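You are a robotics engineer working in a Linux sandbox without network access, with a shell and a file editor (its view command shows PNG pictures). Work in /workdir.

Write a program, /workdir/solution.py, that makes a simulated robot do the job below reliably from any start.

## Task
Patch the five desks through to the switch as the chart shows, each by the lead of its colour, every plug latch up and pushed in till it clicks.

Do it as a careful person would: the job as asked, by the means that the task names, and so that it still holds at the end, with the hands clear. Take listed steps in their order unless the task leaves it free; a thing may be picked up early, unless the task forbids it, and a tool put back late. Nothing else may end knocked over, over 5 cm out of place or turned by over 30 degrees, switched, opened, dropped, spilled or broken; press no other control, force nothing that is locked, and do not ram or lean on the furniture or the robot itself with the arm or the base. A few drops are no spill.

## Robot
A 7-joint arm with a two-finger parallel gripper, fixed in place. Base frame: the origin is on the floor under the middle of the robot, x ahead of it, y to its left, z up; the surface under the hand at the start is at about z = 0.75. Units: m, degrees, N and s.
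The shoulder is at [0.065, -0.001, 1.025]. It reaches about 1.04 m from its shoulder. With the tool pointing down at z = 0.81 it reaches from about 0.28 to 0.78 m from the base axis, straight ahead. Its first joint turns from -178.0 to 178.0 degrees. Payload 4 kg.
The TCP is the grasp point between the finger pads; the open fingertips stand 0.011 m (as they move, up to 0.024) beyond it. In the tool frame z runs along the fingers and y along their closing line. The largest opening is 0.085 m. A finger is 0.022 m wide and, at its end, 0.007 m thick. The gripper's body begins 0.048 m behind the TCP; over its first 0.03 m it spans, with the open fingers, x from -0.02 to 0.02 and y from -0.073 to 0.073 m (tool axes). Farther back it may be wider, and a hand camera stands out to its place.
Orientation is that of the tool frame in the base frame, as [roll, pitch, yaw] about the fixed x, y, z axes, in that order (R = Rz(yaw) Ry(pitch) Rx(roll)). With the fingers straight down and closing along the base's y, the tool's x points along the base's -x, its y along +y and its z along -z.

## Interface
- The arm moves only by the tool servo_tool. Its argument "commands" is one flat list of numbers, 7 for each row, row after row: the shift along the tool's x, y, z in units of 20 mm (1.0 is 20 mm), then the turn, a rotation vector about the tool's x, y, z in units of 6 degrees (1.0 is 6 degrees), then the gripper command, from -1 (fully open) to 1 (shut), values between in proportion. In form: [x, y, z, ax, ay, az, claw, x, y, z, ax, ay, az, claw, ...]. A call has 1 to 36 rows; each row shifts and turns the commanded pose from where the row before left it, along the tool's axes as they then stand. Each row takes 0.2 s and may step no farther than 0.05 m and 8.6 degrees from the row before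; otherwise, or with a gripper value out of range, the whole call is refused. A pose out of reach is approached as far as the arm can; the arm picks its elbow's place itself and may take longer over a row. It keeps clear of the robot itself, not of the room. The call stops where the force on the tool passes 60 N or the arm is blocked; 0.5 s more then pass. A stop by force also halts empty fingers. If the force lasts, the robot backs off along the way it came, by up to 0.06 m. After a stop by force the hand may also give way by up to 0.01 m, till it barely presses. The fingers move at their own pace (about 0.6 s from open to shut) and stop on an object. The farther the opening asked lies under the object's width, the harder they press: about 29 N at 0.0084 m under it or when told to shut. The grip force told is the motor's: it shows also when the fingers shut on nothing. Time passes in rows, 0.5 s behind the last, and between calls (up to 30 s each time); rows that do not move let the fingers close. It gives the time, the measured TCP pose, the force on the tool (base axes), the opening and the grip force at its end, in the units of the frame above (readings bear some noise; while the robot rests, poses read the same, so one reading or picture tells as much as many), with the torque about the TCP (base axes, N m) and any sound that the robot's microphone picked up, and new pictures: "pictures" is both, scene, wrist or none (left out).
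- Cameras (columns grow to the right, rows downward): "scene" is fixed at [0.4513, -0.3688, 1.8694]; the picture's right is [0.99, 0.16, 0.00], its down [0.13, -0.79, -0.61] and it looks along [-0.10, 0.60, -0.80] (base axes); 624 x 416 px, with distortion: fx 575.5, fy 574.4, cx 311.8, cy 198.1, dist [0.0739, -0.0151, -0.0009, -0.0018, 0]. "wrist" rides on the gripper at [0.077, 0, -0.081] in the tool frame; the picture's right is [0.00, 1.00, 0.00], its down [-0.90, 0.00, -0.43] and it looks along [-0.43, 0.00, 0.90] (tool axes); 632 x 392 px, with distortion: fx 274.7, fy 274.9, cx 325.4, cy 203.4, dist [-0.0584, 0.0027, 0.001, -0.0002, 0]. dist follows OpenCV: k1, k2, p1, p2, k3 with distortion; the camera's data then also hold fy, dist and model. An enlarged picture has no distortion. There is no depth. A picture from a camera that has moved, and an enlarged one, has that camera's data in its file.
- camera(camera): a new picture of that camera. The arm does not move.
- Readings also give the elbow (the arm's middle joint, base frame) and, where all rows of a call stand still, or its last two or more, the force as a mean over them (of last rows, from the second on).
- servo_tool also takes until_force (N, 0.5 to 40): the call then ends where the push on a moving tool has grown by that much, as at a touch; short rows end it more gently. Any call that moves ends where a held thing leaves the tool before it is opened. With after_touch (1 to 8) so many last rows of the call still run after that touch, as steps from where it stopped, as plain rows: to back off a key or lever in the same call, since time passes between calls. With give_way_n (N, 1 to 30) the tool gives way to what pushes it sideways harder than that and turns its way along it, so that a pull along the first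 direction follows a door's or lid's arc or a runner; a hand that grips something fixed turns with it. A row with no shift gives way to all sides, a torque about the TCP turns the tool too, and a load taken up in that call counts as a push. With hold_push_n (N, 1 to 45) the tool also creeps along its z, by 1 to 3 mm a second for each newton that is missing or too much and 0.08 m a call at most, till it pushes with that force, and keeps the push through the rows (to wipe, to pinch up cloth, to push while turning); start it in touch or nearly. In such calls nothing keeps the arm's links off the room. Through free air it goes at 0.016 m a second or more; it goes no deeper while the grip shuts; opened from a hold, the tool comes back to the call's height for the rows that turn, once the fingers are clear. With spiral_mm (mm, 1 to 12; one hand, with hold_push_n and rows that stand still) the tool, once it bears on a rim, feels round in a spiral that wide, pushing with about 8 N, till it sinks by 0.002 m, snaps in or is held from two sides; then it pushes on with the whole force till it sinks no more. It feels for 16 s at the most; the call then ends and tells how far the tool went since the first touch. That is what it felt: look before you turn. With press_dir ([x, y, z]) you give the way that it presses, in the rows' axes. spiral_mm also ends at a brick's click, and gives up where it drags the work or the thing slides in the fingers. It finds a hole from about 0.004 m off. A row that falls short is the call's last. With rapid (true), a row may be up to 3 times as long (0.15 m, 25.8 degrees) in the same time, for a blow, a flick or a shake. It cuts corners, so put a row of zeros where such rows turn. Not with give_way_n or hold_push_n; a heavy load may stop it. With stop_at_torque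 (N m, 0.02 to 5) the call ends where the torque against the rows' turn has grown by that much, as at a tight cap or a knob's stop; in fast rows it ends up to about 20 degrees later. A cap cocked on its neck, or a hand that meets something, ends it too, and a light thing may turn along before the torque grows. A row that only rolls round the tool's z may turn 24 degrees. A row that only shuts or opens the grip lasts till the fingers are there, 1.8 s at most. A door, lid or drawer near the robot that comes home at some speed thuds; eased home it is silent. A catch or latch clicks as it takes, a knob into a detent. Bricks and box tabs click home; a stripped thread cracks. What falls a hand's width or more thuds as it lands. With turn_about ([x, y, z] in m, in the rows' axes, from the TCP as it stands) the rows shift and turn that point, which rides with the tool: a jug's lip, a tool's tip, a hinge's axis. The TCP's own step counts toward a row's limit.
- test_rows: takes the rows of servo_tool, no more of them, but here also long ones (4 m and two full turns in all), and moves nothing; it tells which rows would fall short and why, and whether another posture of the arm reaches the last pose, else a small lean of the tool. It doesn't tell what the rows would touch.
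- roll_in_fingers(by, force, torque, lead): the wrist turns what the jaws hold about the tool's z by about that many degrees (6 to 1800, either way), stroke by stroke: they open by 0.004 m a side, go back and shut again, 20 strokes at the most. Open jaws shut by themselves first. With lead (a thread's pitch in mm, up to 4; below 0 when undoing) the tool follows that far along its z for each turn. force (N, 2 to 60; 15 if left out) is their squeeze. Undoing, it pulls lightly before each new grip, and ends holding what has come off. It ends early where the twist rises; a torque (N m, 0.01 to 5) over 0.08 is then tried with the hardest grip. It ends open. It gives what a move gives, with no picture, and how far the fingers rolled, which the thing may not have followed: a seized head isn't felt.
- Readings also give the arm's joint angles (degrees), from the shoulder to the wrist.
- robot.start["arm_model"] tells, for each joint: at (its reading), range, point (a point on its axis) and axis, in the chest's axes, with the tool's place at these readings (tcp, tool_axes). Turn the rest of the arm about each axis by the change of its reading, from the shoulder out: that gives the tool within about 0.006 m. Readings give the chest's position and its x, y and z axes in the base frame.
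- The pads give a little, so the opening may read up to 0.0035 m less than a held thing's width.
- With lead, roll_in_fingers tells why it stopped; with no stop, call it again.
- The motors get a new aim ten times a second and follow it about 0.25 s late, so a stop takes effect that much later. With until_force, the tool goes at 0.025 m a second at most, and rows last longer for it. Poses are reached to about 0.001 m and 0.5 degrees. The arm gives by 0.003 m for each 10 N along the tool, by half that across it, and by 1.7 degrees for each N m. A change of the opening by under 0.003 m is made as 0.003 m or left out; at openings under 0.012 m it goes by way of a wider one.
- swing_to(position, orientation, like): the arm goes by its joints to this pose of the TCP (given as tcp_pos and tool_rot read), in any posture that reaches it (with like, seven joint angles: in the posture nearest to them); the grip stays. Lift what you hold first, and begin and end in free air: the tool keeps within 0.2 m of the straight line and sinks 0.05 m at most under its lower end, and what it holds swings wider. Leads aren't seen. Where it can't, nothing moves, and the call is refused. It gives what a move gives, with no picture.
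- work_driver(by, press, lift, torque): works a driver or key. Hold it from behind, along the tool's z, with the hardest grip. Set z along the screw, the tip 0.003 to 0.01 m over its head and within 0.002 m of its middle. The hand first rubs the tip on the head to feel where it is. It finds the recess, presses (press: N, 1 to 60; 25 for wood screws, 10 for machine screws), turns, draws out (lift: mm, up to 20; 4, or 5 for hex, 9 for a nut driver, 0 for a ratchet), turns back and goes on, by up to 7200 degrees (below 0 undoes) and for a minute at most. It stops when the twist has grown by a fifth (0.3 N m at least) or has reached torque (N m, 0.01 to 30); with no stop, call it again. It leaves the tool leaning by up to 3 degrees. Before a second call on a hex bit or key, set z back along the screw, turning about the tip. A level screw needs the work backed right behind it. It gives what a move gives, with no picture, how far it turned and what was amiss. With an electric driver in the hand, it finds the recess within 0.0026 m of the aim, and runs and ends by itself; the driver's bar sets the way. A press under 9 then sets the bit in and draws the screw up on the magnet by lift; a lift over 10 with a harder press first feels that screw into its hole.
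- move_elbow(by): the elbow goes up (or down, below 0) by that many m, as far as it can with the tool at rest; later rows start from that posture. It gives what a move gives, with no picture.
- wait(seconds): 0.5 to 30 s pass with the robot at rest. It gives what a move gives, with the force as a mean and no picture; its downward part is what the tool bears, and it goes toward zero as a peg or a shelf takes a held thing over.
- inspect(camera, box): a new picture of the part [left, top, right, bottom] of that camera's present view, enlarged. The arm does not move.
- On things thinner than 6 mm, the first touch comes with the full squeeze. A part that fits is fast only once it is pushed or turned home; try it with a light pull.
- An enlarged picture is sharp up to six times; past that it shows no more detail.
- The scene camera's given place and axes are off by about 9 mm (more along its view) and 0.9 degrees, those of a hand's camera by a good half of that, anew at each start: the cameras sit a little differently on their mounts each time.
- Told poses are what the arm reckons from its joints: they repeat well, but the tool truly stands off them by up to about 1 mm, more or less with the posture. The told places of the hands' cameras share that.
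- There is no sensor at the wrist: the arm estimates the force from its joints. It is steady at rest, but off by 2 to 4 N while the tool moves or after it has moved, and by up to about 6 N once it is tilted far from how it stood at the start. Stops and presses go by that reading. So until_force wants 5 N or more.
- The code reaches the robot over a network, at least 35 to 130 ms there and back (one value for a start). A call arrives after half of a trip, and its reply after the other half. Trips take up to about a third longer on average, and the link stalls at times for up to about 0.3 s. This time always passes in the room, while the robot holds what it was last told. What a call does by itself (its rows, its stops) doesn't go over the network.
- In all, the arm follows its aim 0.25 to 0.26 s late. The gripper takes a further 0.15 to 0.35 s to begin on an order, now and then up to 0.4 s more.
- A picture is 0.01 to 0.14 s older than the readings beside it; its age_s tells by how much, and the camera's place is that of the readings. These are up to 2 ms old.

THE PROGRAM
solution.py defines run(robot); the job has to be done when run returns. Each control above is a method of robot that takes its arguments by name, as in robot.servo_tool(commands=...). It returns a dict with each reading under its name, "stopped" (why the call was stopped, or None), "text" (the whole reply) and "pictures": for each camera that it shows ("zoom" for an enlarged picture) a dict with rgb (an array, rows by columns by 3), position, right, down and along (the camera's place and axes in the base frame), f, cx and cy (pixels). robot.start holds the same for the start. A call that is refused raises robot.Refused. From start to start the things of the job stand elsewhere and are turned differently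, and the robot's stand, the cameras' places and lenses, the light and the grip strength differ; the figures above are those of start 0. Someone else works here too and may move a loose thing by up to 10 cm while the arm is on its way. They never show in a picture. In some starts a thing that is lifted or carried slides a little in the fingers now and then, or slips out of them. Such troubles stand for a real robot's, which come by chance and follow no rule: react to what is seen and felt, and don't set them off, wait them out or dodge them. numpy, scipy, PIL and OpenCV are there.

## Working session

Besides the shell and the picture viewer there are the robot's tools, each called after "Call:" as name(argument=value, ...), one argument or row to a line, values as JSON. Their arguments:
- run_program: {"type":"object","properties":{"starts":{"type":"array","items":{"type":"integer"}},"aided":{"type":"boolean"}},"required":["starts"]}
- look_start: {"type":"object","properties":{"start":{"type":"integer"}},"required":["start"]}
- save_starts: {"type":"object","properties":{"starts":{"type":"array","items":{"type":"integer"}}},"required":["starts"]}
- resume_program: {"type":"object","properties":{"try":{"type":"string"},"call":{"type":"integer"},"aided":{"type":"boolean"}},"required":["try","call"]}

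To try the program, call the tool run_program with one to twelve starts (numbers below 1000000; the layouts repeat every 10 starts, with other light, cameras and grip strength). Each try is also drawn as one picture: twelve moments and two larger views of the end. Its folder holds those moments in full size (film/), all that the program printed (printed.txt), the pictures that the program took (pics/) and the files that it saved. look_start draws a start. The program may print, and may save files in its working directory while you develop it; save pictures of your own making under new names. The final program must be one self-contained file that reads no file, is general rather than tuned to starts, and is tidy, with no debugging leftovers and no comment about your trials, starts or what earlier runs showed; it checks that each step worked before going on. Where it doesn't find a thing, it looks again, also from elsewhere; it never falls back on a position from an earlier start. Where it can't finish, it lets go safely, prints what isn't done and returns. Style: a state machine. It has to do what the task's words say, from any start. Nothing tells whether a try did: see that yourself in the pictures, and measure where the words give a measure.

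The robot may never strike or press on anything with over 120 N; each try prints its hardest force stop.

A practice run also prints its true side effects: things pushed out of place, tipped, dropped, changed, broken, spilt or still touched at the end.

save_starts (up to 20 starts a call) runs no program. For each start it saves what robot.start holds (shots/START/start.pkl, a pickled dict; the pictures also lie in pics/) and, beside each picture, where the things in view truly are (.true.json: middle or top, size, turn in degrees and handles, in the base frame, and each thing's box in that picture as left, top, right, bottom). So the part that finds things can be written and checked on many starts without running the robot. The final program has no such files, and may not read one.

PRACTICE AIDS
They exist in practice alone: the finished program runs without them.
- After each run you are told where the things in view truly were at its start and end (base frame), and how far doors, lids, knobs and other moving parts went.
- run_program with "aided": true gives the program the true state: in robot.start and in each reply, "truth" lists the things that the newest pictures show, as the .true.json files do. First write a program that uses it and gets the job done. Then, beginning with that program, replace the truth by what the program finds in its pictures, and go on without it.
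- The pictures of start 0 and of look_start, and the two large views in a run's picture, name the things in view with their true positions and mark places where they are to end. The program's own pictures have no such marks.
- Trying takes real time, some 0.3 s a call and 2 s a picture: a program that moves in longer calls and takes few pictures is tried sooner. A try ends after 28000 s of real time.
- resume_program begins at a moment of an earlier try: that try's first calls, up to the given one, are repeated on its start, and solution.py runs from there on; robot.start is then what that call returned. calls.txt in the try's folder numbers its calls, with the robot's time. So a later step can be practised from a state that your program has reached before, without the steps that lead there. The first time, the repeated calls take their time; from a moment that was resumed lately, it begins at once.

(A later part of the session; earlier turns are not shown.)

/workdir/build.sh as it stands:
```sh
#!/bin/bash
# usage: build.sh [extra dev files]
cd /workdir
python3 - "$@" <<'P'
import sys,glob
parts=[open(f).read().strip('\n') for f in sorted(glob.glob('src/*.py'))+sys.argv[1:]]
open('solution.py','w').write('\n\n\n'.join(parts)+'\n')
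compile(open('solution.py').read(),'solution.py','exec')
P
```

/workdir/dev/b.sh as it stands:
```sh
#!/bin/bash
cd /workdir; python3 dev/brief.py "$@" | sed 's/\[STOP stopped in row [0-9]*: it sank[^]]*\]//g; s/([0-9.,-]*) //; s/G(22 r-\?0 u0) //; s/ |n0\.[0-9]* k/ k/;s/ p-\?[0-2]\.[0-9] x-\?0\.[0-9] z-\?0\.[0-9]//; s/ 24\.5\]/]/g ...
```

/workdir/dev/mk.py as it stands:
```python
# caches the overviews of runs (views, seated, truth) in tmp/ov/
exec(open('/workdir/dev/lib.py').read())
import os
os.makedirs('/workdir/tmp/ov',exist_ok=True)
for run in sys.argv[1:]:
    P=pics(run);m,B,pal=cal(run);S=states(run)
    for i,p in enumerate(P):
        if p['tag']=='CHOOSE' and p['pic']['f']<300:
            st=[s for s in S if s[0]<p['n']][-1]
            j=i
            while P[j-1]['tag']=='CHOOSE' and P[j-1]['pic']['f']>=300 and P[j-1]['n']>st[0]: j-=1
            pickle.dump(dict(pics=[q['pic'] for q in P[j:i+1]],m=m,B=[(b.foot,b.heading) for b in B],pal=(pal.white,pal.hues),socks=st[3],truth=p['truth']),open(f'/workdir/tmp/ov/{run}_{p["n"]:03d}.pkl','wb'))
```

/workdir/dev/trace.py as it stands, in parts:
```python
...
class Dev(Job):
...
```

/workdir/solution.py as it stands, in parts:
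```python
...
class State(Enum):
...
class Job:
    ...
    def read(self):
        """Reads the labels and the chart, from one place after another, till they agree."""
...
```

View /workdir/tmp/a.png

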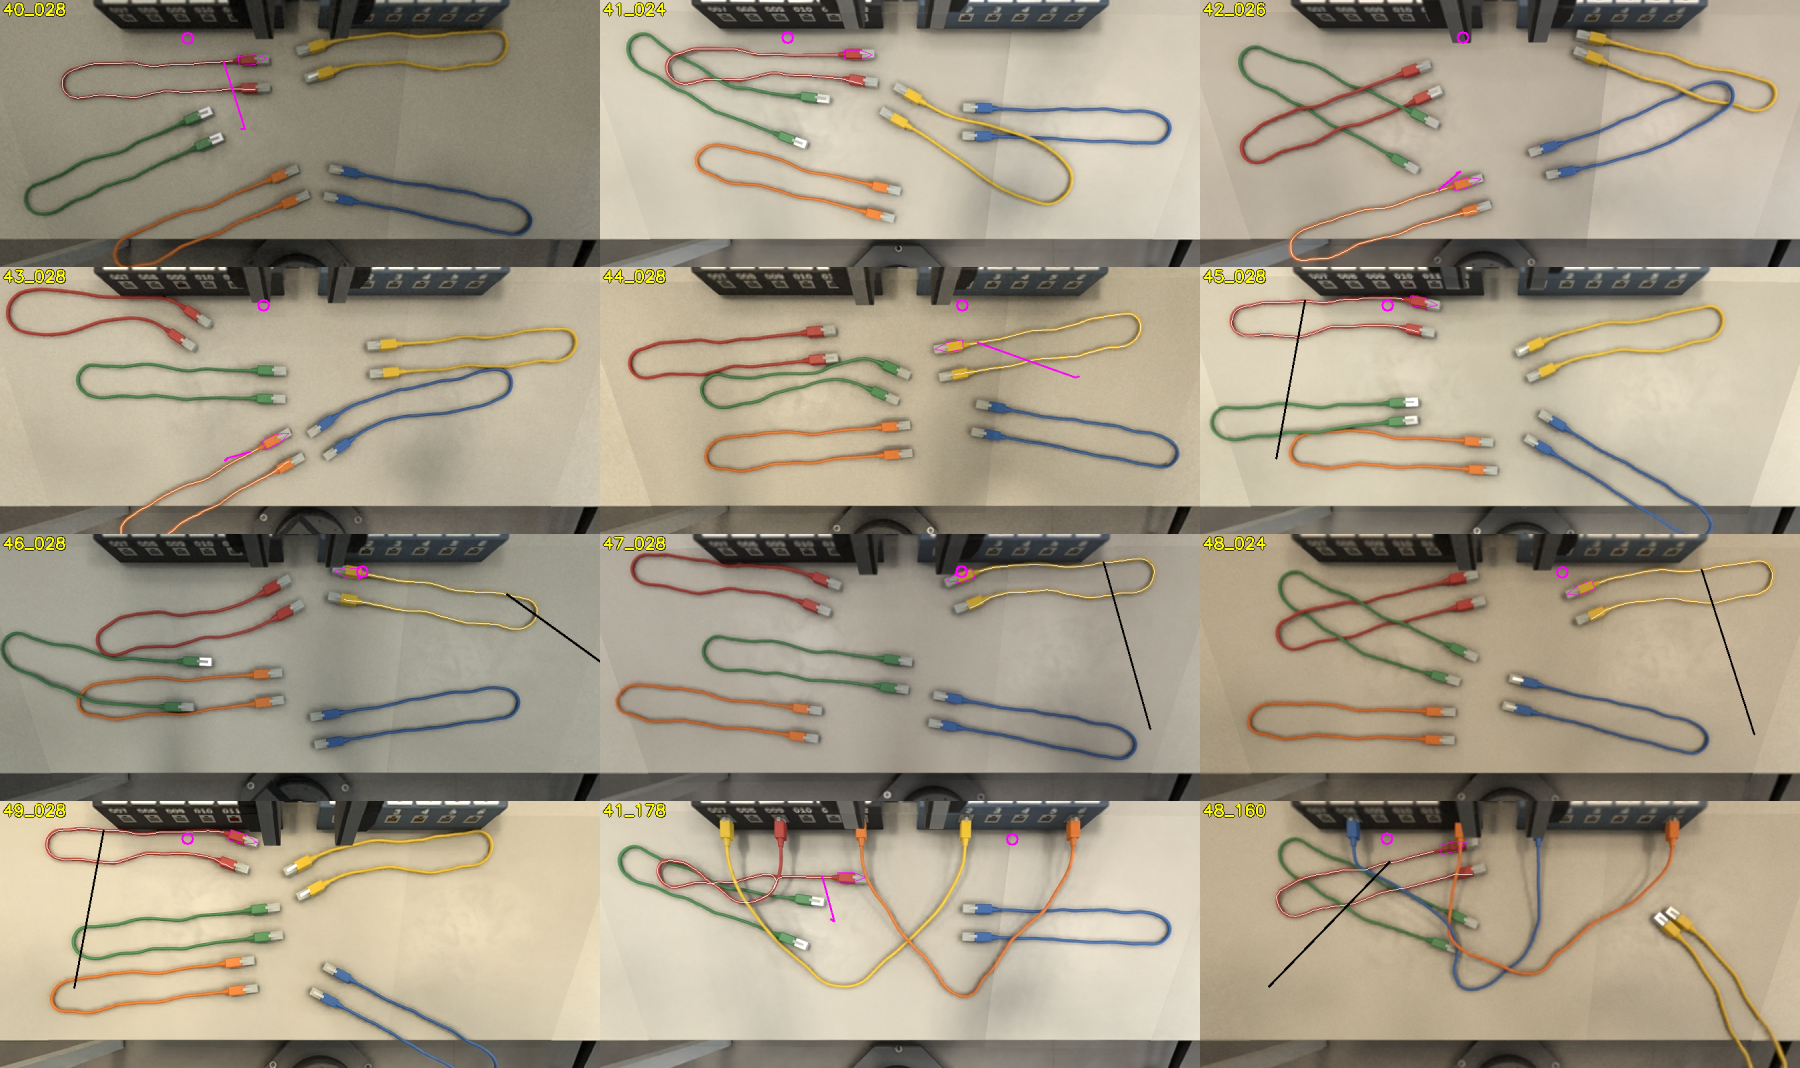

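```bash
cd /workdir; cat > dev/x4.py <<'E'
MAX_ROUNDS = 22
Dev.check = lambda s: State.RETIRE
E
./build.sh dev/hook.py dev/trace.py dev/x4.py; python3 -m pyflakes solution.py 2>/dev/null | head; python3 -c "import ast;ast.parse(open('solution.py').read())"; rm -rf tmp/src_017; cp -r src tmp/src_017; grep -n "self.turns\|lies_under\|HANG" solution.py
```

```text
(no output)
```

Call:
run_program(
  starts=[70,71,72,73,74,75,76,77,78,79,81,82],
  aided=true,
)

```text
start 70: the program ran to its end; ended at 655 s after 326 calls; force stops 0; side effects: none; picture: runs/017_start70/film.png
truly, at the start (base frame, m): yellow patch lead middle [0.587, 0.305, 0.753]; yellow plug middle [0.453, 0.385, 0.756], turned 62.0 degrees; yellow plug middle [0.472, 0.422, 0.756], turned 62.0 degrees; blue patch lead middle [0.447, 0.111, 0.753]; blue plug middle [0.34, 0.232, 0.756], turned 34.0 degrees; blue plug middle [0.375, 0.255, 0.756], turned 34.0 degrees; red patch lead middle [0.26, 0.569, 0.753]; red plug middle [0.363, 0.444, 0.756], turned -133.0 degrees; red plug middle [0.392, 0.475, 0.756], turned -133.0 degrees; green patch lead middle [0.116, 0.514, 0.753]; green plug middle [0.257, 0.434, 0.756], turned -112.0 degrees; green plug middle [0.272, 0.473, 0.756], turned -112.0 degrees; orange patch lead middle [0.147, 0.363, 0.752]; orange plug middle [0.287, 0.282, 0.756], turned -113.0 degrees; orange plug middle [0.303, 0.321, 0.756], turned -113.0 degrees
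truly, at the end (base frame, m): yellow patch lead middle [0.319, 0.411, 0.763]; yellow plug middle [0.298, 0.622, 0.78], turned -44.0 degrees; yellow plug middle [0.537, 0.383, 0.78], turned -47.0 degrees; blue patch lead middle [0.347, 0.378, 0.767]; blue plug middle [0.325, 0.595, 0.78], turned -45.0 degrees; blue plug middle [0.51, 0.41, 0.78], turned -44.0 degrees; red patch lead middle [0.377, 0.356, 0.762]; red plug middle [0.591, 0.329, 0.78], turned -46.0 degrees; red plug middle [0.352, 0.568, 0.78], turned -44.0 degrees; green patch lead middle [0.367, 0.347, 0.763]; green plug middle [0.564, 0.356, 0.78], turned -46.0 degrees; green plug middle [0.379, 0.541, 0.78], turned -44.0 degrees; orange patch lead middle [0.441, 0.282, 0.763]; orange plug middle [0.644, 0.275, 0.78], turned -46.0 degrees; orange plug middle [0.432, 0.487, 0.78], turned -44.0 degrees

start 71: the program ran to its end; ended at 800 s after 375 calls; force stops 0; side effects: none; picture: runs/017_start71/film.png
truly, at the start (base frame, m): yellow patch lead middle [0.483, 0.253, 0.754]; yellow plug middle [0.414, 0.399, 0.756], turned 16.0 degrees; yellow plug middle [0.454, 0.41, 0.756], turned 16.0 degrees; blue patch lead middle [0.61, 0.191, 0.753]; blue plug middle [0.484, 0.293, 0.756], turned 44.0 degrees; blue plug middle [0.514, 0.322, 0.756], turned 44.0 degrees; red patch lead middle [0.318, 0.61, 0.754]; red plug middle [0.416, 0.478, 0.756], turned -143.0 degrees; red plug middle [0.44, 0.51, 0.756], turned -135.0 degrees; green patch lead middle [0.246, 0.644, 0.754]; green plug middle [0.28, 0.49, 0.756], turned -155.0 degrees; green plug middle [0.347, 0.511, 0.756], turned -141.0 degrees; orange patch lead middle [0.226, 0.466, 0.753]; orange plug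 middle [0.292, 0.318, 0.756], turned -149.0 degrees; orange plug middle [0.327, 0.34, 0.756], turned -148.0 degrees
truly, at the end (base frame, m): yellow patch lead middle [0.359, 0.436, 0.765]; yellow plug middle [0.334, 0.657, 0.78], turned -44.0 degrees; yellow plug middle [0.572, 0.419, 0.78], turned -47.0 degrees; blue patch lead middle [0.361, 0.444, 0.768]; blue plug middle [0.545, 0.445, 0.78], turned -46.0 degrees; blue plug middle [0.36, 0.63, 0.78], turned -45.0 degrees; red patch lead middle [0.42, 0.385, 0.764]; red plug middle [0.626, 0.365, 0.78], turned -46.0 degrees; red plug middle [0.387, 0.603, 0.78], turned -43.0 degrees; green patch lead middle [0.411, 0.375, 0.763]; green plug middle [0.599, 0.392, 0.78], turned -46.0 degrees; green plug middle [0.414, 0.576, 0.78], turned -44.0 degrees; orange patch lead middle [0.46, 0.339, 0.762]; orange plug middle [0.68, 0.311, 0.78], turned -45.0 degrees; orange plug middle [0.467, 0.523, 0.78], turned -45.0 degrees

start 72: the program ran to its end; ended at 939 s after 486 calls; force stops 0; side effects: none; picture: runs/017_start72/film.png
truly, at the start (base frame, m): yellow patch lead middle [0.67, 0.162, 0.754]; yellow plug middle [0.58, 0.294, 0.756], turned 25.0 degrees; yellow plug middle [0.604, 0.31, 0.756], turned 33.0 degrees; blue patch lead middle [0.577, 0.153, 0.754]; blue plug middle [0.429, 0.2, 0.756], turned 57.0 degrees; blue plug middle [0.436, 0.244, 0.756], turned 62.0 degrees; red patch lead middle [0.224, 0.513, 0.755]; red plug middle [0.362, 0.427, 0.756], turned -112.0 degrees; red plug middle [0.378, 0.467, 0.757], turned -115.0 degrees; green patch lead middle [0.252, 0.547, 0.753]; green plug middle [0.269, 0.382, 0.756], turned -164.0 degrees; green plug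 middle [0.337, 0.407, 0.758], turned -161.0 degrees; orange patch lead middle [0.163, 0.35, 0.752]; orange plug middle [0.294, 0.256, 0.756], turned -118.0 degrees; orange plug middle [0.314, 0.293, 0.756], turned -118.0 degrees
truly, at the end (base frame, m): yellow patch lead middle [0.387, 0.355, 0.768]; yellow plug middle [0.334, 0.586, 0.78], turned -43.0 degrees; yellow plug middle [0.573, 0.347, 0.78], turned -44.0 degrees; blue patch lead middle [0.39, 0.347, 0.77]; blue plug middle [0.36, 0.56, 0.78], turned -45.0 degrees; blue plug middle [0.546, 0.374, 0.78], turned -44.0 degrees; red patch lead middle [0.406, 0.33, 0.762]; red plug middle [0.626, 0.294, 0.78], turned -46.0 degrees; red plug middle [0.387, 0.532, 0.78], turned -43.0 degrees; green patch lead middle [0.398, 0.317, 0.763]; green plug middle [0.599, 0.321, 0.78], turned -46.0 degrees; green plug middle [0.414, 0.506, 0.78], turned -44.0 degrees; orange patch lead middle [0.465, 0.274, 0.768]; orange plug middle [0.679, 0.24, 0.78], turned -47.0 degrees; orange plug middle [0.468, 0.452, 0.78], turned -45.0 degrees

start 73: the program ran to its end; ended at 636 s after 320 calls; force stops 0; side effects: none; picture: runs/017_start73/film.png
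truly, at the start (base frame, m): yellow patch lead middle [0.553, 0.195, 0.753]; yellow plug middle [0.417, 0.283, 0.756], turned 50.0 degrees; yellow plug middle [0.444, 0.315, 0.756], turned 50.0 degrees; blue patch lead middle [0.434, 0.209, 0.753]; blue plug middle [0.287, 0.254, 0.756], turned 80.0 degrees; blue plug middle [0.294, 0.295, 0.756], turned 80.0 degrees; red patch lead middle [0.166, 0.67, 0.753]; red plug middle [0.233, 0.539, 0.756], turned -169.0 degrees; red plug middle [0.274, 0.547, 0.756], turned -169.0 degrees; green patch lead middle [0.168, 0.513, 0.753]; green plug middle [0.263, 0.382, 0.756], turned -137.0 degrees; green plug middle [0.293, 0.411, 0.756], turned -137.0 degrees; orange patch lead middle [0.067, 0.356, 0.749]; orange plug middle [0.214, 0.291, 0.756], turned -107.0 degrees; orange plug middle [0.226, 0.331, 0.756], turned -107.0 degrees
truly, at the end (base frame, m): yellow patch lead middle [0.268, 0.42, 0.771]; yellow plug middle [0.227, 0.622, 0.78], turned -44.0 degrees; yellow plug middle [0.466, 0.383, 0.78], turned -46.0 degrees; blue patch lead middle [0.291, 0.382, 0.765]; blue plug middle [0.255, 0.594, 0.78], turned -43.0 degrees; blue plug middle [0.439, 0.41, 0.78], turned -44.0 degrees; red patch lead middle [0.329, 0.365, 0.77]; red plug middle [0.52, 0.329, 0.78], turned -45.0 degrees; red plug middle [0.281, 0.568, 0.78], turned -45.0 degrees; green patch lead middle [0.277, 0.384, 0.768]; green plug middle [0.493, 0.356, 0.78], turned -46.0 degrees; green plug middle [0.308, 0.541, 0.78], turned -45.0 degrees; orange patch lead middle [0.355, 0.301, 0.762]; orange plug middle [0.573, 0.276, 0.78], turned -46.0 degrees; orange plug middle [0.361, 0.488, 0.78], turned -45.0 degrees

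start 74: the program ran to its end; ended at 793 s after 377 calls; force stops 0; side effects: none; picture: runs/017_start74/film.png
truly, at the start (base frame, m): yellow patch lead middle [0.635, 0.203, 0.753]; yellow plug middle [0.49, 0.276, 0.756], turned 56.0 degrees; yellow plug middle [0.514, 0.311, 0.756], turned 56.0 degrees; blue patch lead middle [0.571, 0.059, 0.753]; blue plug middle [0.461, 0.178, 0.756], turned 35.0 degrees; blue plug middle [0.495, 0.202, 0.756], turned 35.0 degrees; red patch lead middle [0.252, 0.555, 0.753]; red plug middle [0.362, 0.436, 0.756], turned -130.0 degrees; red plug middle [0.389, 0.468, 0.756], turned -130.0 degrees; green patch lead middle [0.301, 0.451, 0.753]; green plug middle [0.39, 0.334, 0.756], turned -159.0 degrees; green plug middle [0.429, 0.349, 0.756], turned -159.0 degrees; orange patch lead middle [0.232, 0.377, 0.753]; orange plug middle [0.34, 0.257, 0.756], turned -130.0 degrees; orange plug middle [0.367, 0.289, 0.756], turned -130.0 degrees
truly, at the end (base frame, m): yellow patch lead middle [0.355, 0.374, 0.762]; yellow plug middle [0.333, 0.586, 0.78], turned -44.0 degrees; yellow plug middle [0.572, 0.348, 0.78], turned -47.0 degrees; blue patch lead middle [0.335, 0.384, 0.764]; blue plug middle [0.36, 0.56, 0.78], turned -47.0 degrees; blue plug middle [0.545, 0.375, 0.78], turned -47.0 degrees; red patch lead middle [0.408, 0.324, 0.76]; red plug middle [0.626, 0.294, 0.78], turned -46.0 degrees; red plug middle [0.387, 0.533, 0.78], turned -44.0 degrees; green patch lead middle [0.411, 0.304, 0.764]; green plug middle [0.599, 0.321, 0.78], turned -45.0 degrees; green plug middle [0.414, 0.506, 0.78], turned -45.0 degrees; orange patch lead middle [0.474, 0.248, 0.764]; orange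 plug middle [0.68, 0.24, 0.78], turned -45.0 degrees; orange plug middle [0.468, 0.452, 0.78], turned -45.0 degrees

start 75: the program ran to its end; ended at 940 s after 494 calls; force stops 3, the hardest at 81 N; side effects: none; picture: runs/017_start75/film.png
truly, at the start (base frame, m): yellow patch lead middle [0.603, -0.126, 0.753]; yellow plug middle [0.546, 0.02, 0.756], turned 24.0 degrees; yellow plug middle [0.584, 0.037, 0.756], turned 24.0 degrees; blue patch lead middle [0.37, -0.124, 0.752]; blue plug middle [0.434, 0.024, 0.756], turned -31.0 degrees; blue plug middle [0.47, 0.003, 0.756], turned -31.0 degrees; red patch lead middle [0.632, 0.365, 0.753]; red plug middle [0.608, 0.21, 0.756], turned 169.0 degrees; red plug middle [0.649, 0.202, 0.756], turned 169.0 degrees; green patch lead middle [0.476, 0.395, 0.754]; green plug middle [0.472, 0.235, 0.756], turned -175.0 degrees; green plug middle [0.5, 0.234, 0.756], turned -178.0 degrees; orange patch lead middle [0.427, 0.279, 0.753]; orange plug middle [0.399, 0.116, 0.756], turned 177.0 degrees; orange plug middle [0.441, 0.122, 0.756], turned 176.0 degrees
truly, at the end (base frame, m): yellow patch lead middle [0.556, 0.11, 0.777]; yellow plug middle [0.65, 0.328, 0.78], turned -88.0 degrees; yellow plug middle [0.65, -0.009, 0.78], turned -90.0 degrees; blue patch lead middle [0.525, 0.114, 0.771]; blue plug middle [0.65, 0.29, 0.78], turned -88.0 degrees; blue plug middle [0.647, 0.029, 0.78], turned -90.0 degrees; red patch lead middle [0.527, 0.07, 0.771]; red plug middle [0.65, 0.253, 0.78], turned -89.0 degrees; red plug middle [0.65, -0.085, 0.78], turned -90.0 degrees; green patch lead middle [0.557, 0.061, 0.789]; green plug middle [0.65, -0.047, 0.78], turned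 -90.0 degrees; green plug middle [0.65, 0.215, 0.78], turned -89.0 degrees; orange patch lead middle [0.533, 0.035, 0.77]; orange plug middle [0.65, -0.161, 0.78], turned -91.0 degrees; orange plug middle [0.65, 0.139, 0.78], turned -90.0 degrees

start 76: the program ran to its end; ended at 859 s after 405 calls; force stops 0; side effects: none; picture: runs/017_start76/film.png
truly, at the start (base frame, m): yellow patch lead middle [0.563, 0.216, 0.753]; yellow plug middle [0.451, 0.333, 0.756], turned 36.0 degrees; yellow plug middle [0.485, 0.358, 0.756], turned 36.0 degrees; blue patch lead middle [0.427, 0.118, 0.753]; blue plug middle [0.285, 0.196, 0.756], turned 54.0 degrees; blue plug middle [0.31, 0.23, 0.756], turned 54.0 degrees; red patch lead middle [0.245, 0.482, 0.753]; red plug middle [0.376, 0.382, 0.756], turned -108.0 degrees; red plug middle [0.389, 0.422, 0.756], turned -108.0 degrees; green patch lead middle [0.097, 0.541, 0.754]; green plug middle [0.158, 0.399, 0.756], turned -136.0 degrees; green plug middle [0.225, 0.428, 0.756], turned -137.0 degrees; orange patch lead middle [0.151, 0.429, 0.753]; orange plug middle [0.258, 0.309, 0.756], turned -128.0 degrees; orange plug middle [0.286, 0.34, 0.756], turned -132.0 degrees
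truly, at the end (base frame, m): yellow patch lead middle [0.297, 0.381, 0.776]; yellow plug middle [0.501, 0.348, 0.78], turned -46.0 degrees; yellow plug middle [0.263, 0.587, 0.78], turned -45.0 degrees; blue patch lead middle [0.255, 0.404, 0.763]; blue plug middle [0.289, 0.56, 0.78], turned -46.0 degrees; blue plug middle [0.474, 0.375, 0.78], turned -47.0 degrees; red patch lead middle [0.347, 0.322, 0.765]; red plug middle [0.555, 0.294, 0.78], turned -46.0 degrees; red plug middle [0.317, 0.532, 0.78], turned -43.0 degrees; green patch lead middle [0.333, 0.309, 0.76]; green plug middle [0.528, 0.321, 0.78], turned -47.0 degrees; green plug middle [0.343, 0.506, 0.78], turned -44.0 degrees; orange patch lead middle [0.401, 0.251, 0.762]; orange plug middle [0.609, 0.24, 0.78], turned -45.0 degrees; orange plug middle [0.397, 0.452, 0.78], turned -44.0 degrees

start 77: the program ran to its end; ended at 980 s after 511 calls; force stops 0; side effects: none; picture: runs/017_start77/film.png
truly, at the start (base frame, m): yellow patch lead middle [0.537, 0.365, 0.753]; yellow plug middle [0.403, 0.443, 0.756], turned 65.0 degrees; yellow plug middle [0.421, 0.481, 0.756], turned 65.0 degrees; blue patch lead middle [0.356, 0.221, 0.753]; blue plug middle [0.247, 0.341, 0.756], turned 35.0 degrees; blue plug middle [0.282, 0.365, 0.756], turned 35.0 degrees; red patch lead middle [0.162, 0.746, 0.753]; red plug middle [0.233, 0.607, 0.756], turned -156.0 degrees; red plug middle [0.272, 0.624, 0.756], turned -156.0 degrees; green patch lead middle [0.148, 0.579, 0.753]; green plug middle [0.229, 0.439, 0.756], turned -142.0 degrees; green plug middle [0.262, 0.465, 0.756], turned -142.0 degrees; orange patch lead middle [0.001, 0.623, 0.753]; orange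 plug middle [0.082, 0.483, 0.756], turned -143.0 degrees; orange plug middle [0.115, 0.509, 0.756], turned -143.0 degrees
truly, at the end (base frame, m): yellow patch lead middle [0.233, 0.529, 0.78]; yellow plug middle [0.192, 0.727, 0.78], turned -43.0 degrees; yellow plug middle [0.43, 0.489, 0.78], turned -47.0 degrees; blue patch lead middle [0.239, 0.487, 0.766]; blue plug middle [0.219, 0.701, 0.78], turned -45.0 degrees; blue plug middle [0.404, 0.516, 0.78], turned -45.0 degrees; red patch lead middle [0.266, 0.461, 0.765]; red plug middle [0.484, 0.436, 0.78], turned -47.0 degrees; red plug middle [0.246, 0.674, 0.78], turned -44.0 degrees; green patch lead middle [0.255, 0.459, 0.762]; green plug middle [0.457, 0.462, 0.78], turned -46.0 degrees; green plug middle [0.273, 0.647, 0.78], turned -44.0 degrees; orange patch lead middle [0.314, 0.425, 0.783]; orange plug middle [0.539, 0.381, 0.78], turned -45.0 degrees; orange plug middle [0.326, 0.594, 0.78], turned -46.0 degrees

start 78: the program ran to its end; ended at 848 s after 475 calls; force stops 0; side effects: none; picture: runs/017_start78/film.png
truly, at the start (base frame, m): yellow patch lead middle [0.625, 0.266, 0.753]; yellow plug middle [0.486, 0.336, 0.756], turned 67.0 degrees; yellow plug middle [0.503, 0.375, 0.756], turned 67.0 degrees; blue patch lead middle [0.41, 0.187, 0.753]; blue plug middle [0.309, 0.313, 0.756], turned 31.0 degrees; blue plug middle [0.345, 0.335, 0.756], turned 31.0 degrees; red patch lead middle [0.239, 0.582, 0.754]; red plug middle [0.365, 0.48, 0.756], turned -122.0 degrees; red plug middle [0.385, 0.515, 0.756], turned -123.0 degrees; green patch lead middle [0.227, 0.583, 0.755]; green plug middle [0.261, 0.43, 0.756], turned -151.0 degrees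; green plug middle [0.307, 0.438, 0.756], turned -159.0 degrees; orange patch lead middle [0.095, 0.501, 0.753]; orange plug middle [0.188, 0.37, 0.756], turned -137.0 degrees; orange plug middle [0.219, 0.398, 0.756], turned -137.0 degrees
truly, at the end (base frame, m): yellow patch lead middle [0.297, 0.455, 0.771]; yellow plug middle [0.262, 0.656, 0.78], turned -43.0 degrees; yellow plug middle [0.502, 0.418, 0.78], turned -44.0 degrees; blue patch lead middle [0.291, 0.432, 0.77]; blue plug middle [0.29, 0.63, 0.78], turned -43.0 degrees; blue plug middle [0.475, 0.445, 0.78], turned -45.0 degrees; red patch lead middle [0.27, 0.413, 0.771]; red plug middle [0.418, 0.291, 0.757], turned 115.0 degrees; red plug middle [0.317, 0.603, 0.78], turned -43.0 degrees; green patch lead middle [0.342, 0.411, 0.777]; green plug middle [0.528, 0.392, 0.78], turned -47.0 degrees; green plug middle [0.343, 0.576, 0.78], turned -43.0 degrees; orange patch lead middle [0.416, 0.318, 0.764]; orange plug middle [0.609, 0.311, 0.78], turned -46.0 degrees; orange plug middle [0.397, 0.523, 0.78], turned -44.0 degrees
Not done: red lead in 4

start 79: the program ran to its end; ended at 705 s after 378 calls; force stops 0; side effects: patch blue lead a on the floor; patch blue lead b on the floor; picture: runs/017_start79/film.png
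truly, at the start (base frame, m): yellow patch lead middle [0.625, -0.08, 0.753]; yellow plug middle [0.57, 0.064, 0.756], turned 28.0 degrees; yellow plug middle [0.608, 0.084, 0.756], turned 28.0 degrees; blue patch lead middle [0.35, -0.108, 0.75]; blue plug middle [0.407, 0.044, 0.756], turned -28.0 degrees; blue plug middle [0.444, 0.024, 0.756], turned -28.0 degrees; red patch lead middle [0.64, 0.338, 0.753]; red plug middle [0.607, 0.187, 0.756], turned 161.0 degrees; red plug middle [0.647, 0.174, 0.756], turned 161.0 degrees; green patch lead middle [0.503, 0.298, 0.753]; green plug middle [0.499, 0.136, 0.756], turned -174.0 degrees; green plug middle [0.541, 0.141, 0.756], turned -174.0 degrees; orange patch lead middle [0.421, 0.335, 0.753]; orange plug middle [0.419, 0.174, 0.756], turned -173.0 degrees; orange plug middle [0.461, 0.179, 0.756], turned -173.0 degrees
truly, at the end (base frame, m): yellow patch lead middle [0.515, 0.155, 0.763]; yellow plug middle [0.65, 0.329, 0.78], turned -89.0 degrees; yellow plug middle [0.65, -0.008, 0.78], turned -91.0 degrees; blue patch lead middle [0.254, -0.162, 0.014]; blue plug middle [0.163, -0.323, 0.007], turned 161.0 degrees; red patch lead middle [0.537, 0.084, 0.773]; red plug middle [0.65, 0.253, 0.78], turned -90.0 degrees; red plug middle [0.651, -0.085, 0.78], turned -90.0 degrees; green patch lead middle [0.509, 0.1, 0.763]; green plug middle [0.65, -0.046, 0.78], turned -90.0 degrees; green plug middle [0.65, 0.215, 0.78], turned -90.0 degrees; orange patch lead middle [0.511, -0.013, 0.761]; orange plug middle [0.65, -0.161, 0.78], turned -91.0 degrees; orange plug middle [0.65, 0.139, 0.78], turned -89.0 degrees
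Not done: blue lead in 008
Not done: blue lead in 1

start 81: the program ran to its end; ended at 813 s after 393 calls; force stops 0; side effects: none; picture: runs/017_start81/film.png
truly, at the start (base frame, m): yellow patch lead middle [0.483, 0.253, 0.754]; yellow plug middle [0.414, 0.399, 0.756], turned 16.0 degrees; yellow plug middle [0.454, 0.41, 0.756], turned 16.0 degrees; blue patch lead middle [0.61, 0.191, 0.753]; blue plug middle [0.484, 0.293, 0.756], turned 44.0 degrees; blue plug middle [0.514, 0.322, 0.756], turned 44.0 degrees; red patch lead middle [0.318, 0.61, 0.754]; red plug middle [0.416, 0.478, 0.756], turned -143.0 degrees; red plug middle [0.44, 0.51, 0.756], turned -135.0 degrees; green patch lead middle [0.246, 0.644, 0.754]; green plug middle [0.28, 0.49, 0.756], turned -155.0 degrees; green plug middle [0.347, 0.511, 0.756], turned -141.0 degrees; orange patch lead middle [0.226, 0.466, 0.753]; orange plug middle [0.292, 0.318, 0.756], turned -149.0 degrees; orange plug middle [0.327, 0.34, 0.756], turned -148.0 degrees
truly, at the end (base frame, m): yellow patch lead middle [0.346, 0.455, 0.763]; yellow plug middle [0.333, 0.657, 0.78], turned -45.0 degrees; yellow plug middle [0.572, 0.419, 0.78], turned -47.0 degrees; blue patch lead middle [0.383, 0.414, 0.766]; blue plug middle [0.36, 0.63, 0.78], turned -44.0 degrees; blue plug middle [0.546, 0.445, 0.78], turned -44.0 degrees; red patch lead middle [0.401, 0.406, 0.762]; red plug middle [0.626, 0.365, 0.78], turned -47.0 degrees; red plug middle [0.387, 0.603, 0.78], turned -44.0 degrees; green patch lead middle [0.406, 0.38, 0.762]; green plug middle [0.599, 0.391, 0.78], turned -46.0 degrees; green plug middle [0.414, 0.576, 0.78], turned -44.0 degrees; orange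 patch lead middle [0.474, 0.318, 0.765]; orange plug middle [0.68, 0.311, 0.78], turned -45.0 degrees; orange plug middle [0.468, 0.523, 0.78], turned -44.0 degrees

start 82: the program ran to its end; ended at 875 s after 468 calls; force stops 7, the hardest at 72 N; side effects: patch red lead is still touched; picture: runs/017_start82/film.png
truly, at the start (base frame, m): yellow patch lead middle [0.67, 0.162, 0.754]; yellow plug middle [0.58, 0.294, 0.756], turned 25.0 degrees; yellow plug middle [0.604, 0.31, 0.756], turned 33.0 degrees; blue patch lead middle [0.577, 0.153, 0.754]; blue plug middle [0.429, 0.2, 0.756], turned 57.0 degrees; blue plug middle [0.436, 0.244, 0.756], turned 62.0 degrees; red patch lead middle [0.224, 0.513, 0.755]; red plug middle [0.362, 0.427, 0.756], turned -112.0 degrees; red plug middle [0.378, 0.467, 0.757], turned -115.0 degrees; green patch lead middle [0.252, 0.547, 0.753]; green plug middle [0.269, 0.382, 0.756], turned -164.0 degrees; green plug middle [0.337, 0.407, 0.758], turned -161.0 degrees; orange patch lead middle [0.163, 0.35, 0.752]; orange plug middle [0.294, 0.256, 0.756], turned -118.0 degrees; orange plug middle [0.314, 0.293, 0.756], turned -118.0 degrees
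truly, at the end (base frame, m): yellow patch lead middle [0.4, 0.364, 0.818]; yellow plug middle [0.333, 0.586, 0.781], turned -44.0 degrees; yellow plug middle [0.573, 0.347, 0.78], turned -44.0 degrees; blue patch lead middle [0.365, 0.377, 0.824]; blue plug middle [0.36, 0.56, 0.78], turned -45.0 degrees; blue plug middle [0.545, 0.374, 0.78], turned -46.0 degrees; red patch lead middle [0.388, 0.303, 1.0]; red plug middle [0.364, 0.31, 0.855], turned -109.0 degrees; red plug middle [0.412, 0.326, 0.852], turned 8.0 degrees; green patch lead middle [0.508, 0.334, 0.767]; green plug middle [0.414, 0.505, 0.78], turned -43.0 degrees; green plug middle [0.599, 0.321, 0.78], turned -46.0 degrees; orange patch lead middle [0.471, 0.277, 0.793]; orange plug middle [0.679, 0.24, 0.78], turned -47.0 degrees; orange plug middle [0.468, 0.452, 0.78], turned -44.0 degrees
```

```bash
cd /workdir; W=175 dev/b.sh 017_start82 017_start79 017_start78 017_start75 | sed 's/\[SHORT[^]]*\]/[SH]/g; s/stopped in row [0-9]*: //g'; (python3 dev/mk.py 017_start{70,71,72,73,74,75,76,77,78,79,81,82} >/dev/null 2>&1 &)
```

```text
===== 017_start82
24 INS ora>012 -25 s0.93 k2.1 h-0 |a0.56 k1.3 m6 P17 P24! S-0.1k1.9
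51 INS ora>6 -50 s0.92 k1.9 h-0 |a0.53 k1.2 m5 P17 P24! S0.3k1.9
81 INS yel>2 120 s0.91 k2.3 None >TOW tow [ -50.6 -281.7] PULL [-252.8 -503.3 42.5] -25 h-1 g4.0
99 INS red>009 -25 s0.94 k1.9 h-1 |a0.57 k1.1 m9 P17! S-0.2k2.0
126 INS gre>010 -65 s0.92 k1.7 None >TOW tow [-104. 177.8] PULL [-45.1 304.8 42.5] -2 h-0 g3.2
144 INS gre>010 -65 s0.85 ERR[11.7, -4.2, 12.4] y-1.0 t94 >CHOOSE
151 TOW gre>010 -65 s0.85 tow [-55.8 432.4] PULL [-259.2 516.1 42.5] 47 h-1 g4.0
166 INS gre>010 -5 s0.89 k2.0 G(22 r0 u12) h-0 |a0.69 k0.8 m7 P17! S-0.5k1.9
194 INS red>4 -35 s0.86 k1.9 cov h-0 LOW |a0.75 k1.3 m8 P17! S-0.1k2.0
221 INS gre>3 140 s0.88 k2.2 ERR[0.7, -0.4, 1.9] y0.5 t92 h4 LOW |a0.56 p-9.3 x0.2 z1.0 k1.8 m12 P17! S-0.0k1.9
247 INS yel>2 50 s0.90 k1.6 h-1 |a0.57 k1.1 m0  sp9 P17! S-0.4k1.9
275 TOW blu>1 -50 s0.89 tow None
279 INS blu>008 145 s0.92 k1.9 h-0 |a0.62 k1.3 m7 P17! S-0.3k1.9
305 INS yel>007 95 s0.93 k2.0 cov G(22 r0 u24) h-0 LOW F[-1.1, -5.2, 1.0] |a0.15 p-1.2 x0.7 z3.1 k-2.1 NONOSE NOJACK ERR[17.5, 0.3, 12.0] y-1.7 t120 >SET_DO >LET_GO >CHOOSE
327 INS yel>007 110 s0.93 ERR[-20.6, 0.5, 30.4] y-13.0 t115 >CHOOSE
334 TOW yel>007 110 s0.92 tow [-108.4 97.7] PULL [-223.8 -40.5 42.5] -18 h1 g3.2 [STOP the force on the tool passed its limit at 72 N (the readings are fr] [
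352 INS yel>007 110 s0.97 [STOP the arm was blocked; the commanded pose is now the measured one] k-3.3 ERR[-2.1, -1.2, 5.9] y-8.7 t99 h14 >CHOOSE [STOP stopp
365 INS blu>1 40 s0.96 k1.9 h-0 LOW |a0.76 p6.4 x0.5 z1.0 k0.0 NOJACK m6 P17! S5.4k2.5(s0.52) [STOP the arm was blocked; the commanded pose is now the measur
393 TOW yel>007 115 s0.95 tow [-174.4 47.2] SWING [-149. 72.7 42.5] 0 h-0 g4.0 [STOP the force on the tool passed its limit at 62 N (the readings are fr] [he
412 INS yel>007 115 s0.95 ERR[-8.0, 5.4, 3.4] y-77.0 t98 >CHOOSE [STOP the arm was blocked; the commanded pose is now the measured one] [STOP the arm was bl
421 TOW yel>007 120 s0.92 tow [-142.6 74.8] SWING [-168. 49.2 42.5] 0 h-0 g4.3 [STOP the force on the tool passed its limit at 62 N (the readings are f] [ST
439 INS yel>007 110 s0.97 k2.0 h-0 |a0.54 k0.5 NONOSE m-0  sp7 P17! S-0.4k1.7(s0.67) [time 875.0 calls 468 rounds 23]
===== 017_start79
28 INS red>009 -105 s0.88 k1.9 None >TOW tow [ -4.1 294.3] PULL [-205.3 425.1 42.5] 40 h-1 g3.9
46 INS red>009 -65 s0.87 k2.0 None >TOW tow [-183. 392.1] PULL [-242.7 518.7 42.5] -6 h-1 g3.9
63 INS ora>012 -85 s0.94 k2.0 h-1 |a0.55 k0.8 m9 P17! S0.1k2.1
90 INS ora>6 -90 s0.92 k1.9 ERR[1.5, -2.0, -0.7] y-0.2 t90 h-1 |a0.46 k1.1 m7 P17 P24! S0.1k2.2(s0.66)
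120 INS yel>2 115 s0.95 k2.0 h-1 |a0.51 p-0.5 x-0.2 z-1.1 k0.9 m8 P17! S-0.6k1.9
146 INS yel>007 85 s0.95 k2.1 h-1 |a0.54 p-1.0 x-0.2 z-1.2 k0.8 m9 P17! S-0.3k1.7
175 INS gre>010 -85 s0.90 k2.1 h-1 |a0.71 p-0.8 x0.2 z-1.3 k1.1 m7 P17 P24 P31! S0.1k2.1
203 INS gre>3 -80 s0.92 k2.1 h-1 LOW |a0.77 k1.1 m6 P17! S-0.2k1.9
229 INS red>009 -65 s0.84 k2.1 None ERR[1.9, -1.6, -0.8] y-0.1 t90 >TOW tow [-221.1 445.3] SWING [-257.1 427.3 42.5] 0 h-1 g3.9
248 INS red>009 -60 s0.89 k2.2 ERR[2.0, -1.3, -0.8] y-0.5 t90 h-1 |a0.63 k0.8 m6 P17 P24! S-0.1k2.2
276 INS red>4 20 s0.89 k1.5 h-1 [SH] |a0.56 k1.1 m8 P17! S-0.2k2.0
305 INS blu>1 60 s0.74 k1.5 cov None ERR[-2.0, 0.8, -0.8] y0.1 t90 >TOW tow [-256.7 -131.3] PULL [-226.5 -268. 42.5] 34 h-1 g3.9
323 INS blu>1 40 s0.95 k-0.3 ERR[-2.7, 0.7, 2.1] y8.0 t88 h-1 g12.0 >TURN_O [heard thud, thud [-1.6, 0.3, -3.2]] >CHOOSE [SH]] [time 705.3 calls 378 rounds 23]
===== 017_start78
28 INS yel>2 155 s0.94 k2.2 G(22 r-8 u0) h-1 |a0.66 p-1.1 x-0.2 z-1.3 k0.9 m1  sp8 P17! S-0.0k1.9
56 INS yel>007 100 s0.96 k2.0 h-0 |a0.59 k0.8 m8 P17! S-0.3k1.6
84 INS blu>1 120 s0.93 k1.6 h-0 |a0.62 k1.1 m6 P17! S-0.2k1.9
110 INS blu>008 125 s0.92 k1.7 h0 |a0.68 p-3.0 x-0.1 z-0.5 k0.8 m7 P17! S-0.1k1.6
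139 INS gre>010 -70 s0.91 k1.9 h-0 |a0.75 k0.5 m6 P17! S0.3k2.0
165 INS red>009 -30 s0.91 k2.0 None >TOW tow [-53.8 167.2] PULL [-247.4 309.1 42.5] 35 h-0 g4.1
183 INS red>009 -10 s0.92 k1.8 G(19 r0 u0) h12 >CHOOSE
194 TOW red>009 -10 s0.91 tow [-81.9 182.1] PULL [-145. 413.6 42.5] -20 h-0 g3.7
210 INS ora>012 5 s0.90 k1.7 h4 |a0.66 k0.7 m1  sp10 P17! S0.6k1.9
239 INS ora>6 -55 s0.92 k1.7 h-0 |a0.66 k0.9 m10 P17! S0.5k1.9
268 INS red>009 10 s0.72 k2.1 h-0 |a0.55 k0.9 m0  sp13 P17! S-0.0k1.7
296 INS red>4 5 s0.92 k1.9 cov G(22 r0 u12) h-0 LOW >PUT_BA >CHOOSE
315 TOW red>4 20 s0.92 tow [-219.8 197.6] PULL [-258.6 207.4 42.5] 3 h0 g4.1
331 INS gre>3 -10 s0.88 k1.8 h-0 LOW |a0.77 k0.7 m1  sp8 P17! S0.1k1.8
360 INS red>4 45 s0.97 k2.1 None >TOW tow [-183.9 35.6] PULL [-202. 214.7 42.5] -52 h-0 g4.1
378 INS red>4 0 s0.63 ERR[116.4, -26.9, 0.2] y-15.0 t90 >CHOOSE
385 TOW red>4 -20 s0.59 tow [-251.2 142.6] PULL [-261.6 342.3 42.5] -27 h-0 g3.1
400 INS red>4 -20 s0.96 k1.9 cov None >TOW tow [-192.2 125.1] PULL [-225.2 403.1 42.5] -21 h4 g0.0
414 INS red>4 -20 s0.95 k2.0 cov None >TOW tow [-189.7 129.8] PULL [-213.5 388.7 42.5] -20 h-0 g4.1
431 INS red>4 -30 s0.81 k1.7 cov h-0 LOW >PUT_BA >CHOOSE
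451 INS red>4 -25 s0.96 k-1.2 ERR[1.0, -1.8, 1.2] y-92.8 t90 h13 >CHOOSE
461 TOW red>4 -25 s0.88 tow [-145.9 -117.7] SWING [-171.5 -92.4 42.5] 0 h-0 g7.1 [time 847.8 calls 475 rounds 23]
===== 017_start75
28 INS red>009 -100 s0.93 k2.1 None >TOW tow [-10.4 293.] PULL [-246.2 337.5 42.5] 56 h0 g4.0
46 INS gre>010 -55 s0.93 k1.9 h0 |a0.76 p-1.8 x0.2 z-1.0 k0.8 m10 P17! S-0.6k1.9
73 INS gre>3 -45 s0.95 k2.0 h0 |a0.77 k1.0 m10 P17! S-0.5k2.0
102 INS blu>1 55 s0.91 k1.9 h0 |a0.58 k1.2 m7 P17 P24! S6.3k2.7
129 INS blu>008 55 s0.93 k1.9 h-0 |a0.66 k1.1 m7 P17 P24! S-0.4k1.7
159 INS ora>012 -90 s0.74 k2.0 cov G(19 r0 u48) h0 g3.2 >CHOOSE
173 INS ora>012 -90 s0.84 k2.2 G(22 r0 u48) h0 g6.8 >CHOOSE
187 INS ora>012 -90 s0.90 k2.1 None >TOW tow [-217.4 80.2] PULL [-174.3 275.6 42.5] -11 h0 g4.0
205 INS ora>012 -75 s0.93 k2.2 cov G(22 r-0 u30) h0 |a0.35 p0.7 x1.7 z6.7 k-0.3 ERR[4.5, 0.2, -5.4] y-0.3 t89 m-6 >ENTER m0  sp9 P17! S-0.4k2.1
238 INS ora>6 -55 s0.77 k1.9 cov G(22 r0 u48) h0 LOW >PUT_BA >CHOOSE [STOP the force on the tool passed its limit at 81 N (the readings are fr] [STOP the for
259 INS ora>6 -50 s0.96 k2.0 h5 >PUT_BA >CHOOSE
279 INS red>009 -40 s0.90 k1.7 None >TOW tow [-226.3 354.7] PULL [-222.8 494.7 42.5] -29 h5 g0.0
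294 INS red>4 -55 s0.87 k2.1 None >TOW tow [-244.1 332.8] PULL [-222. 491.2 42.5] -38 h0 g4.0
311 INS yel>2 115 s0.79 k-1.9 cov G(22 r-0 u42) h0 lk1.0 |a0.56 k1.0 m7 P17! S-0.2k1.9
340 INS yel>007 100 s0.90 k2.1 h-0 LOW |a0.60 k1.1 m5 P17 P24! S-0.5k0.0(s0.57)
367 INS red>009 -80 s0.94 k2.1 None >TOW tow [-184.1 389.5] SWING [-220.1 389.5 42.5] 0 h0 g3.6
386 INS red>009 -75 s0.89 k1.9 h0 |a0.73 k1.0 m-1  sp8 P17! S-0.4k1.9
415 INS red>4 0 s0.82 ERR[8.0, -1.8, 0.5] y-6.0 t90 >CHOOSE
422 TOW red>4 0 s0.80 tow [-74.4 269.] PULL [-154.4 268.9 42.5] 1 h0 g3.6
438 INS red>4 25 s0.93 k2.0 h0 |a0.63 k1.1 m5 P17 P24! S-0.6k2.1
469 INS ora>6 -35 s0.97 k2.1 G(22 r8 u0) h-0 LOW |a0.58 k0.8 m-0  sp6 P17! S-0.3k2.0 [time 940.3 calls 494 rounds 22]
```

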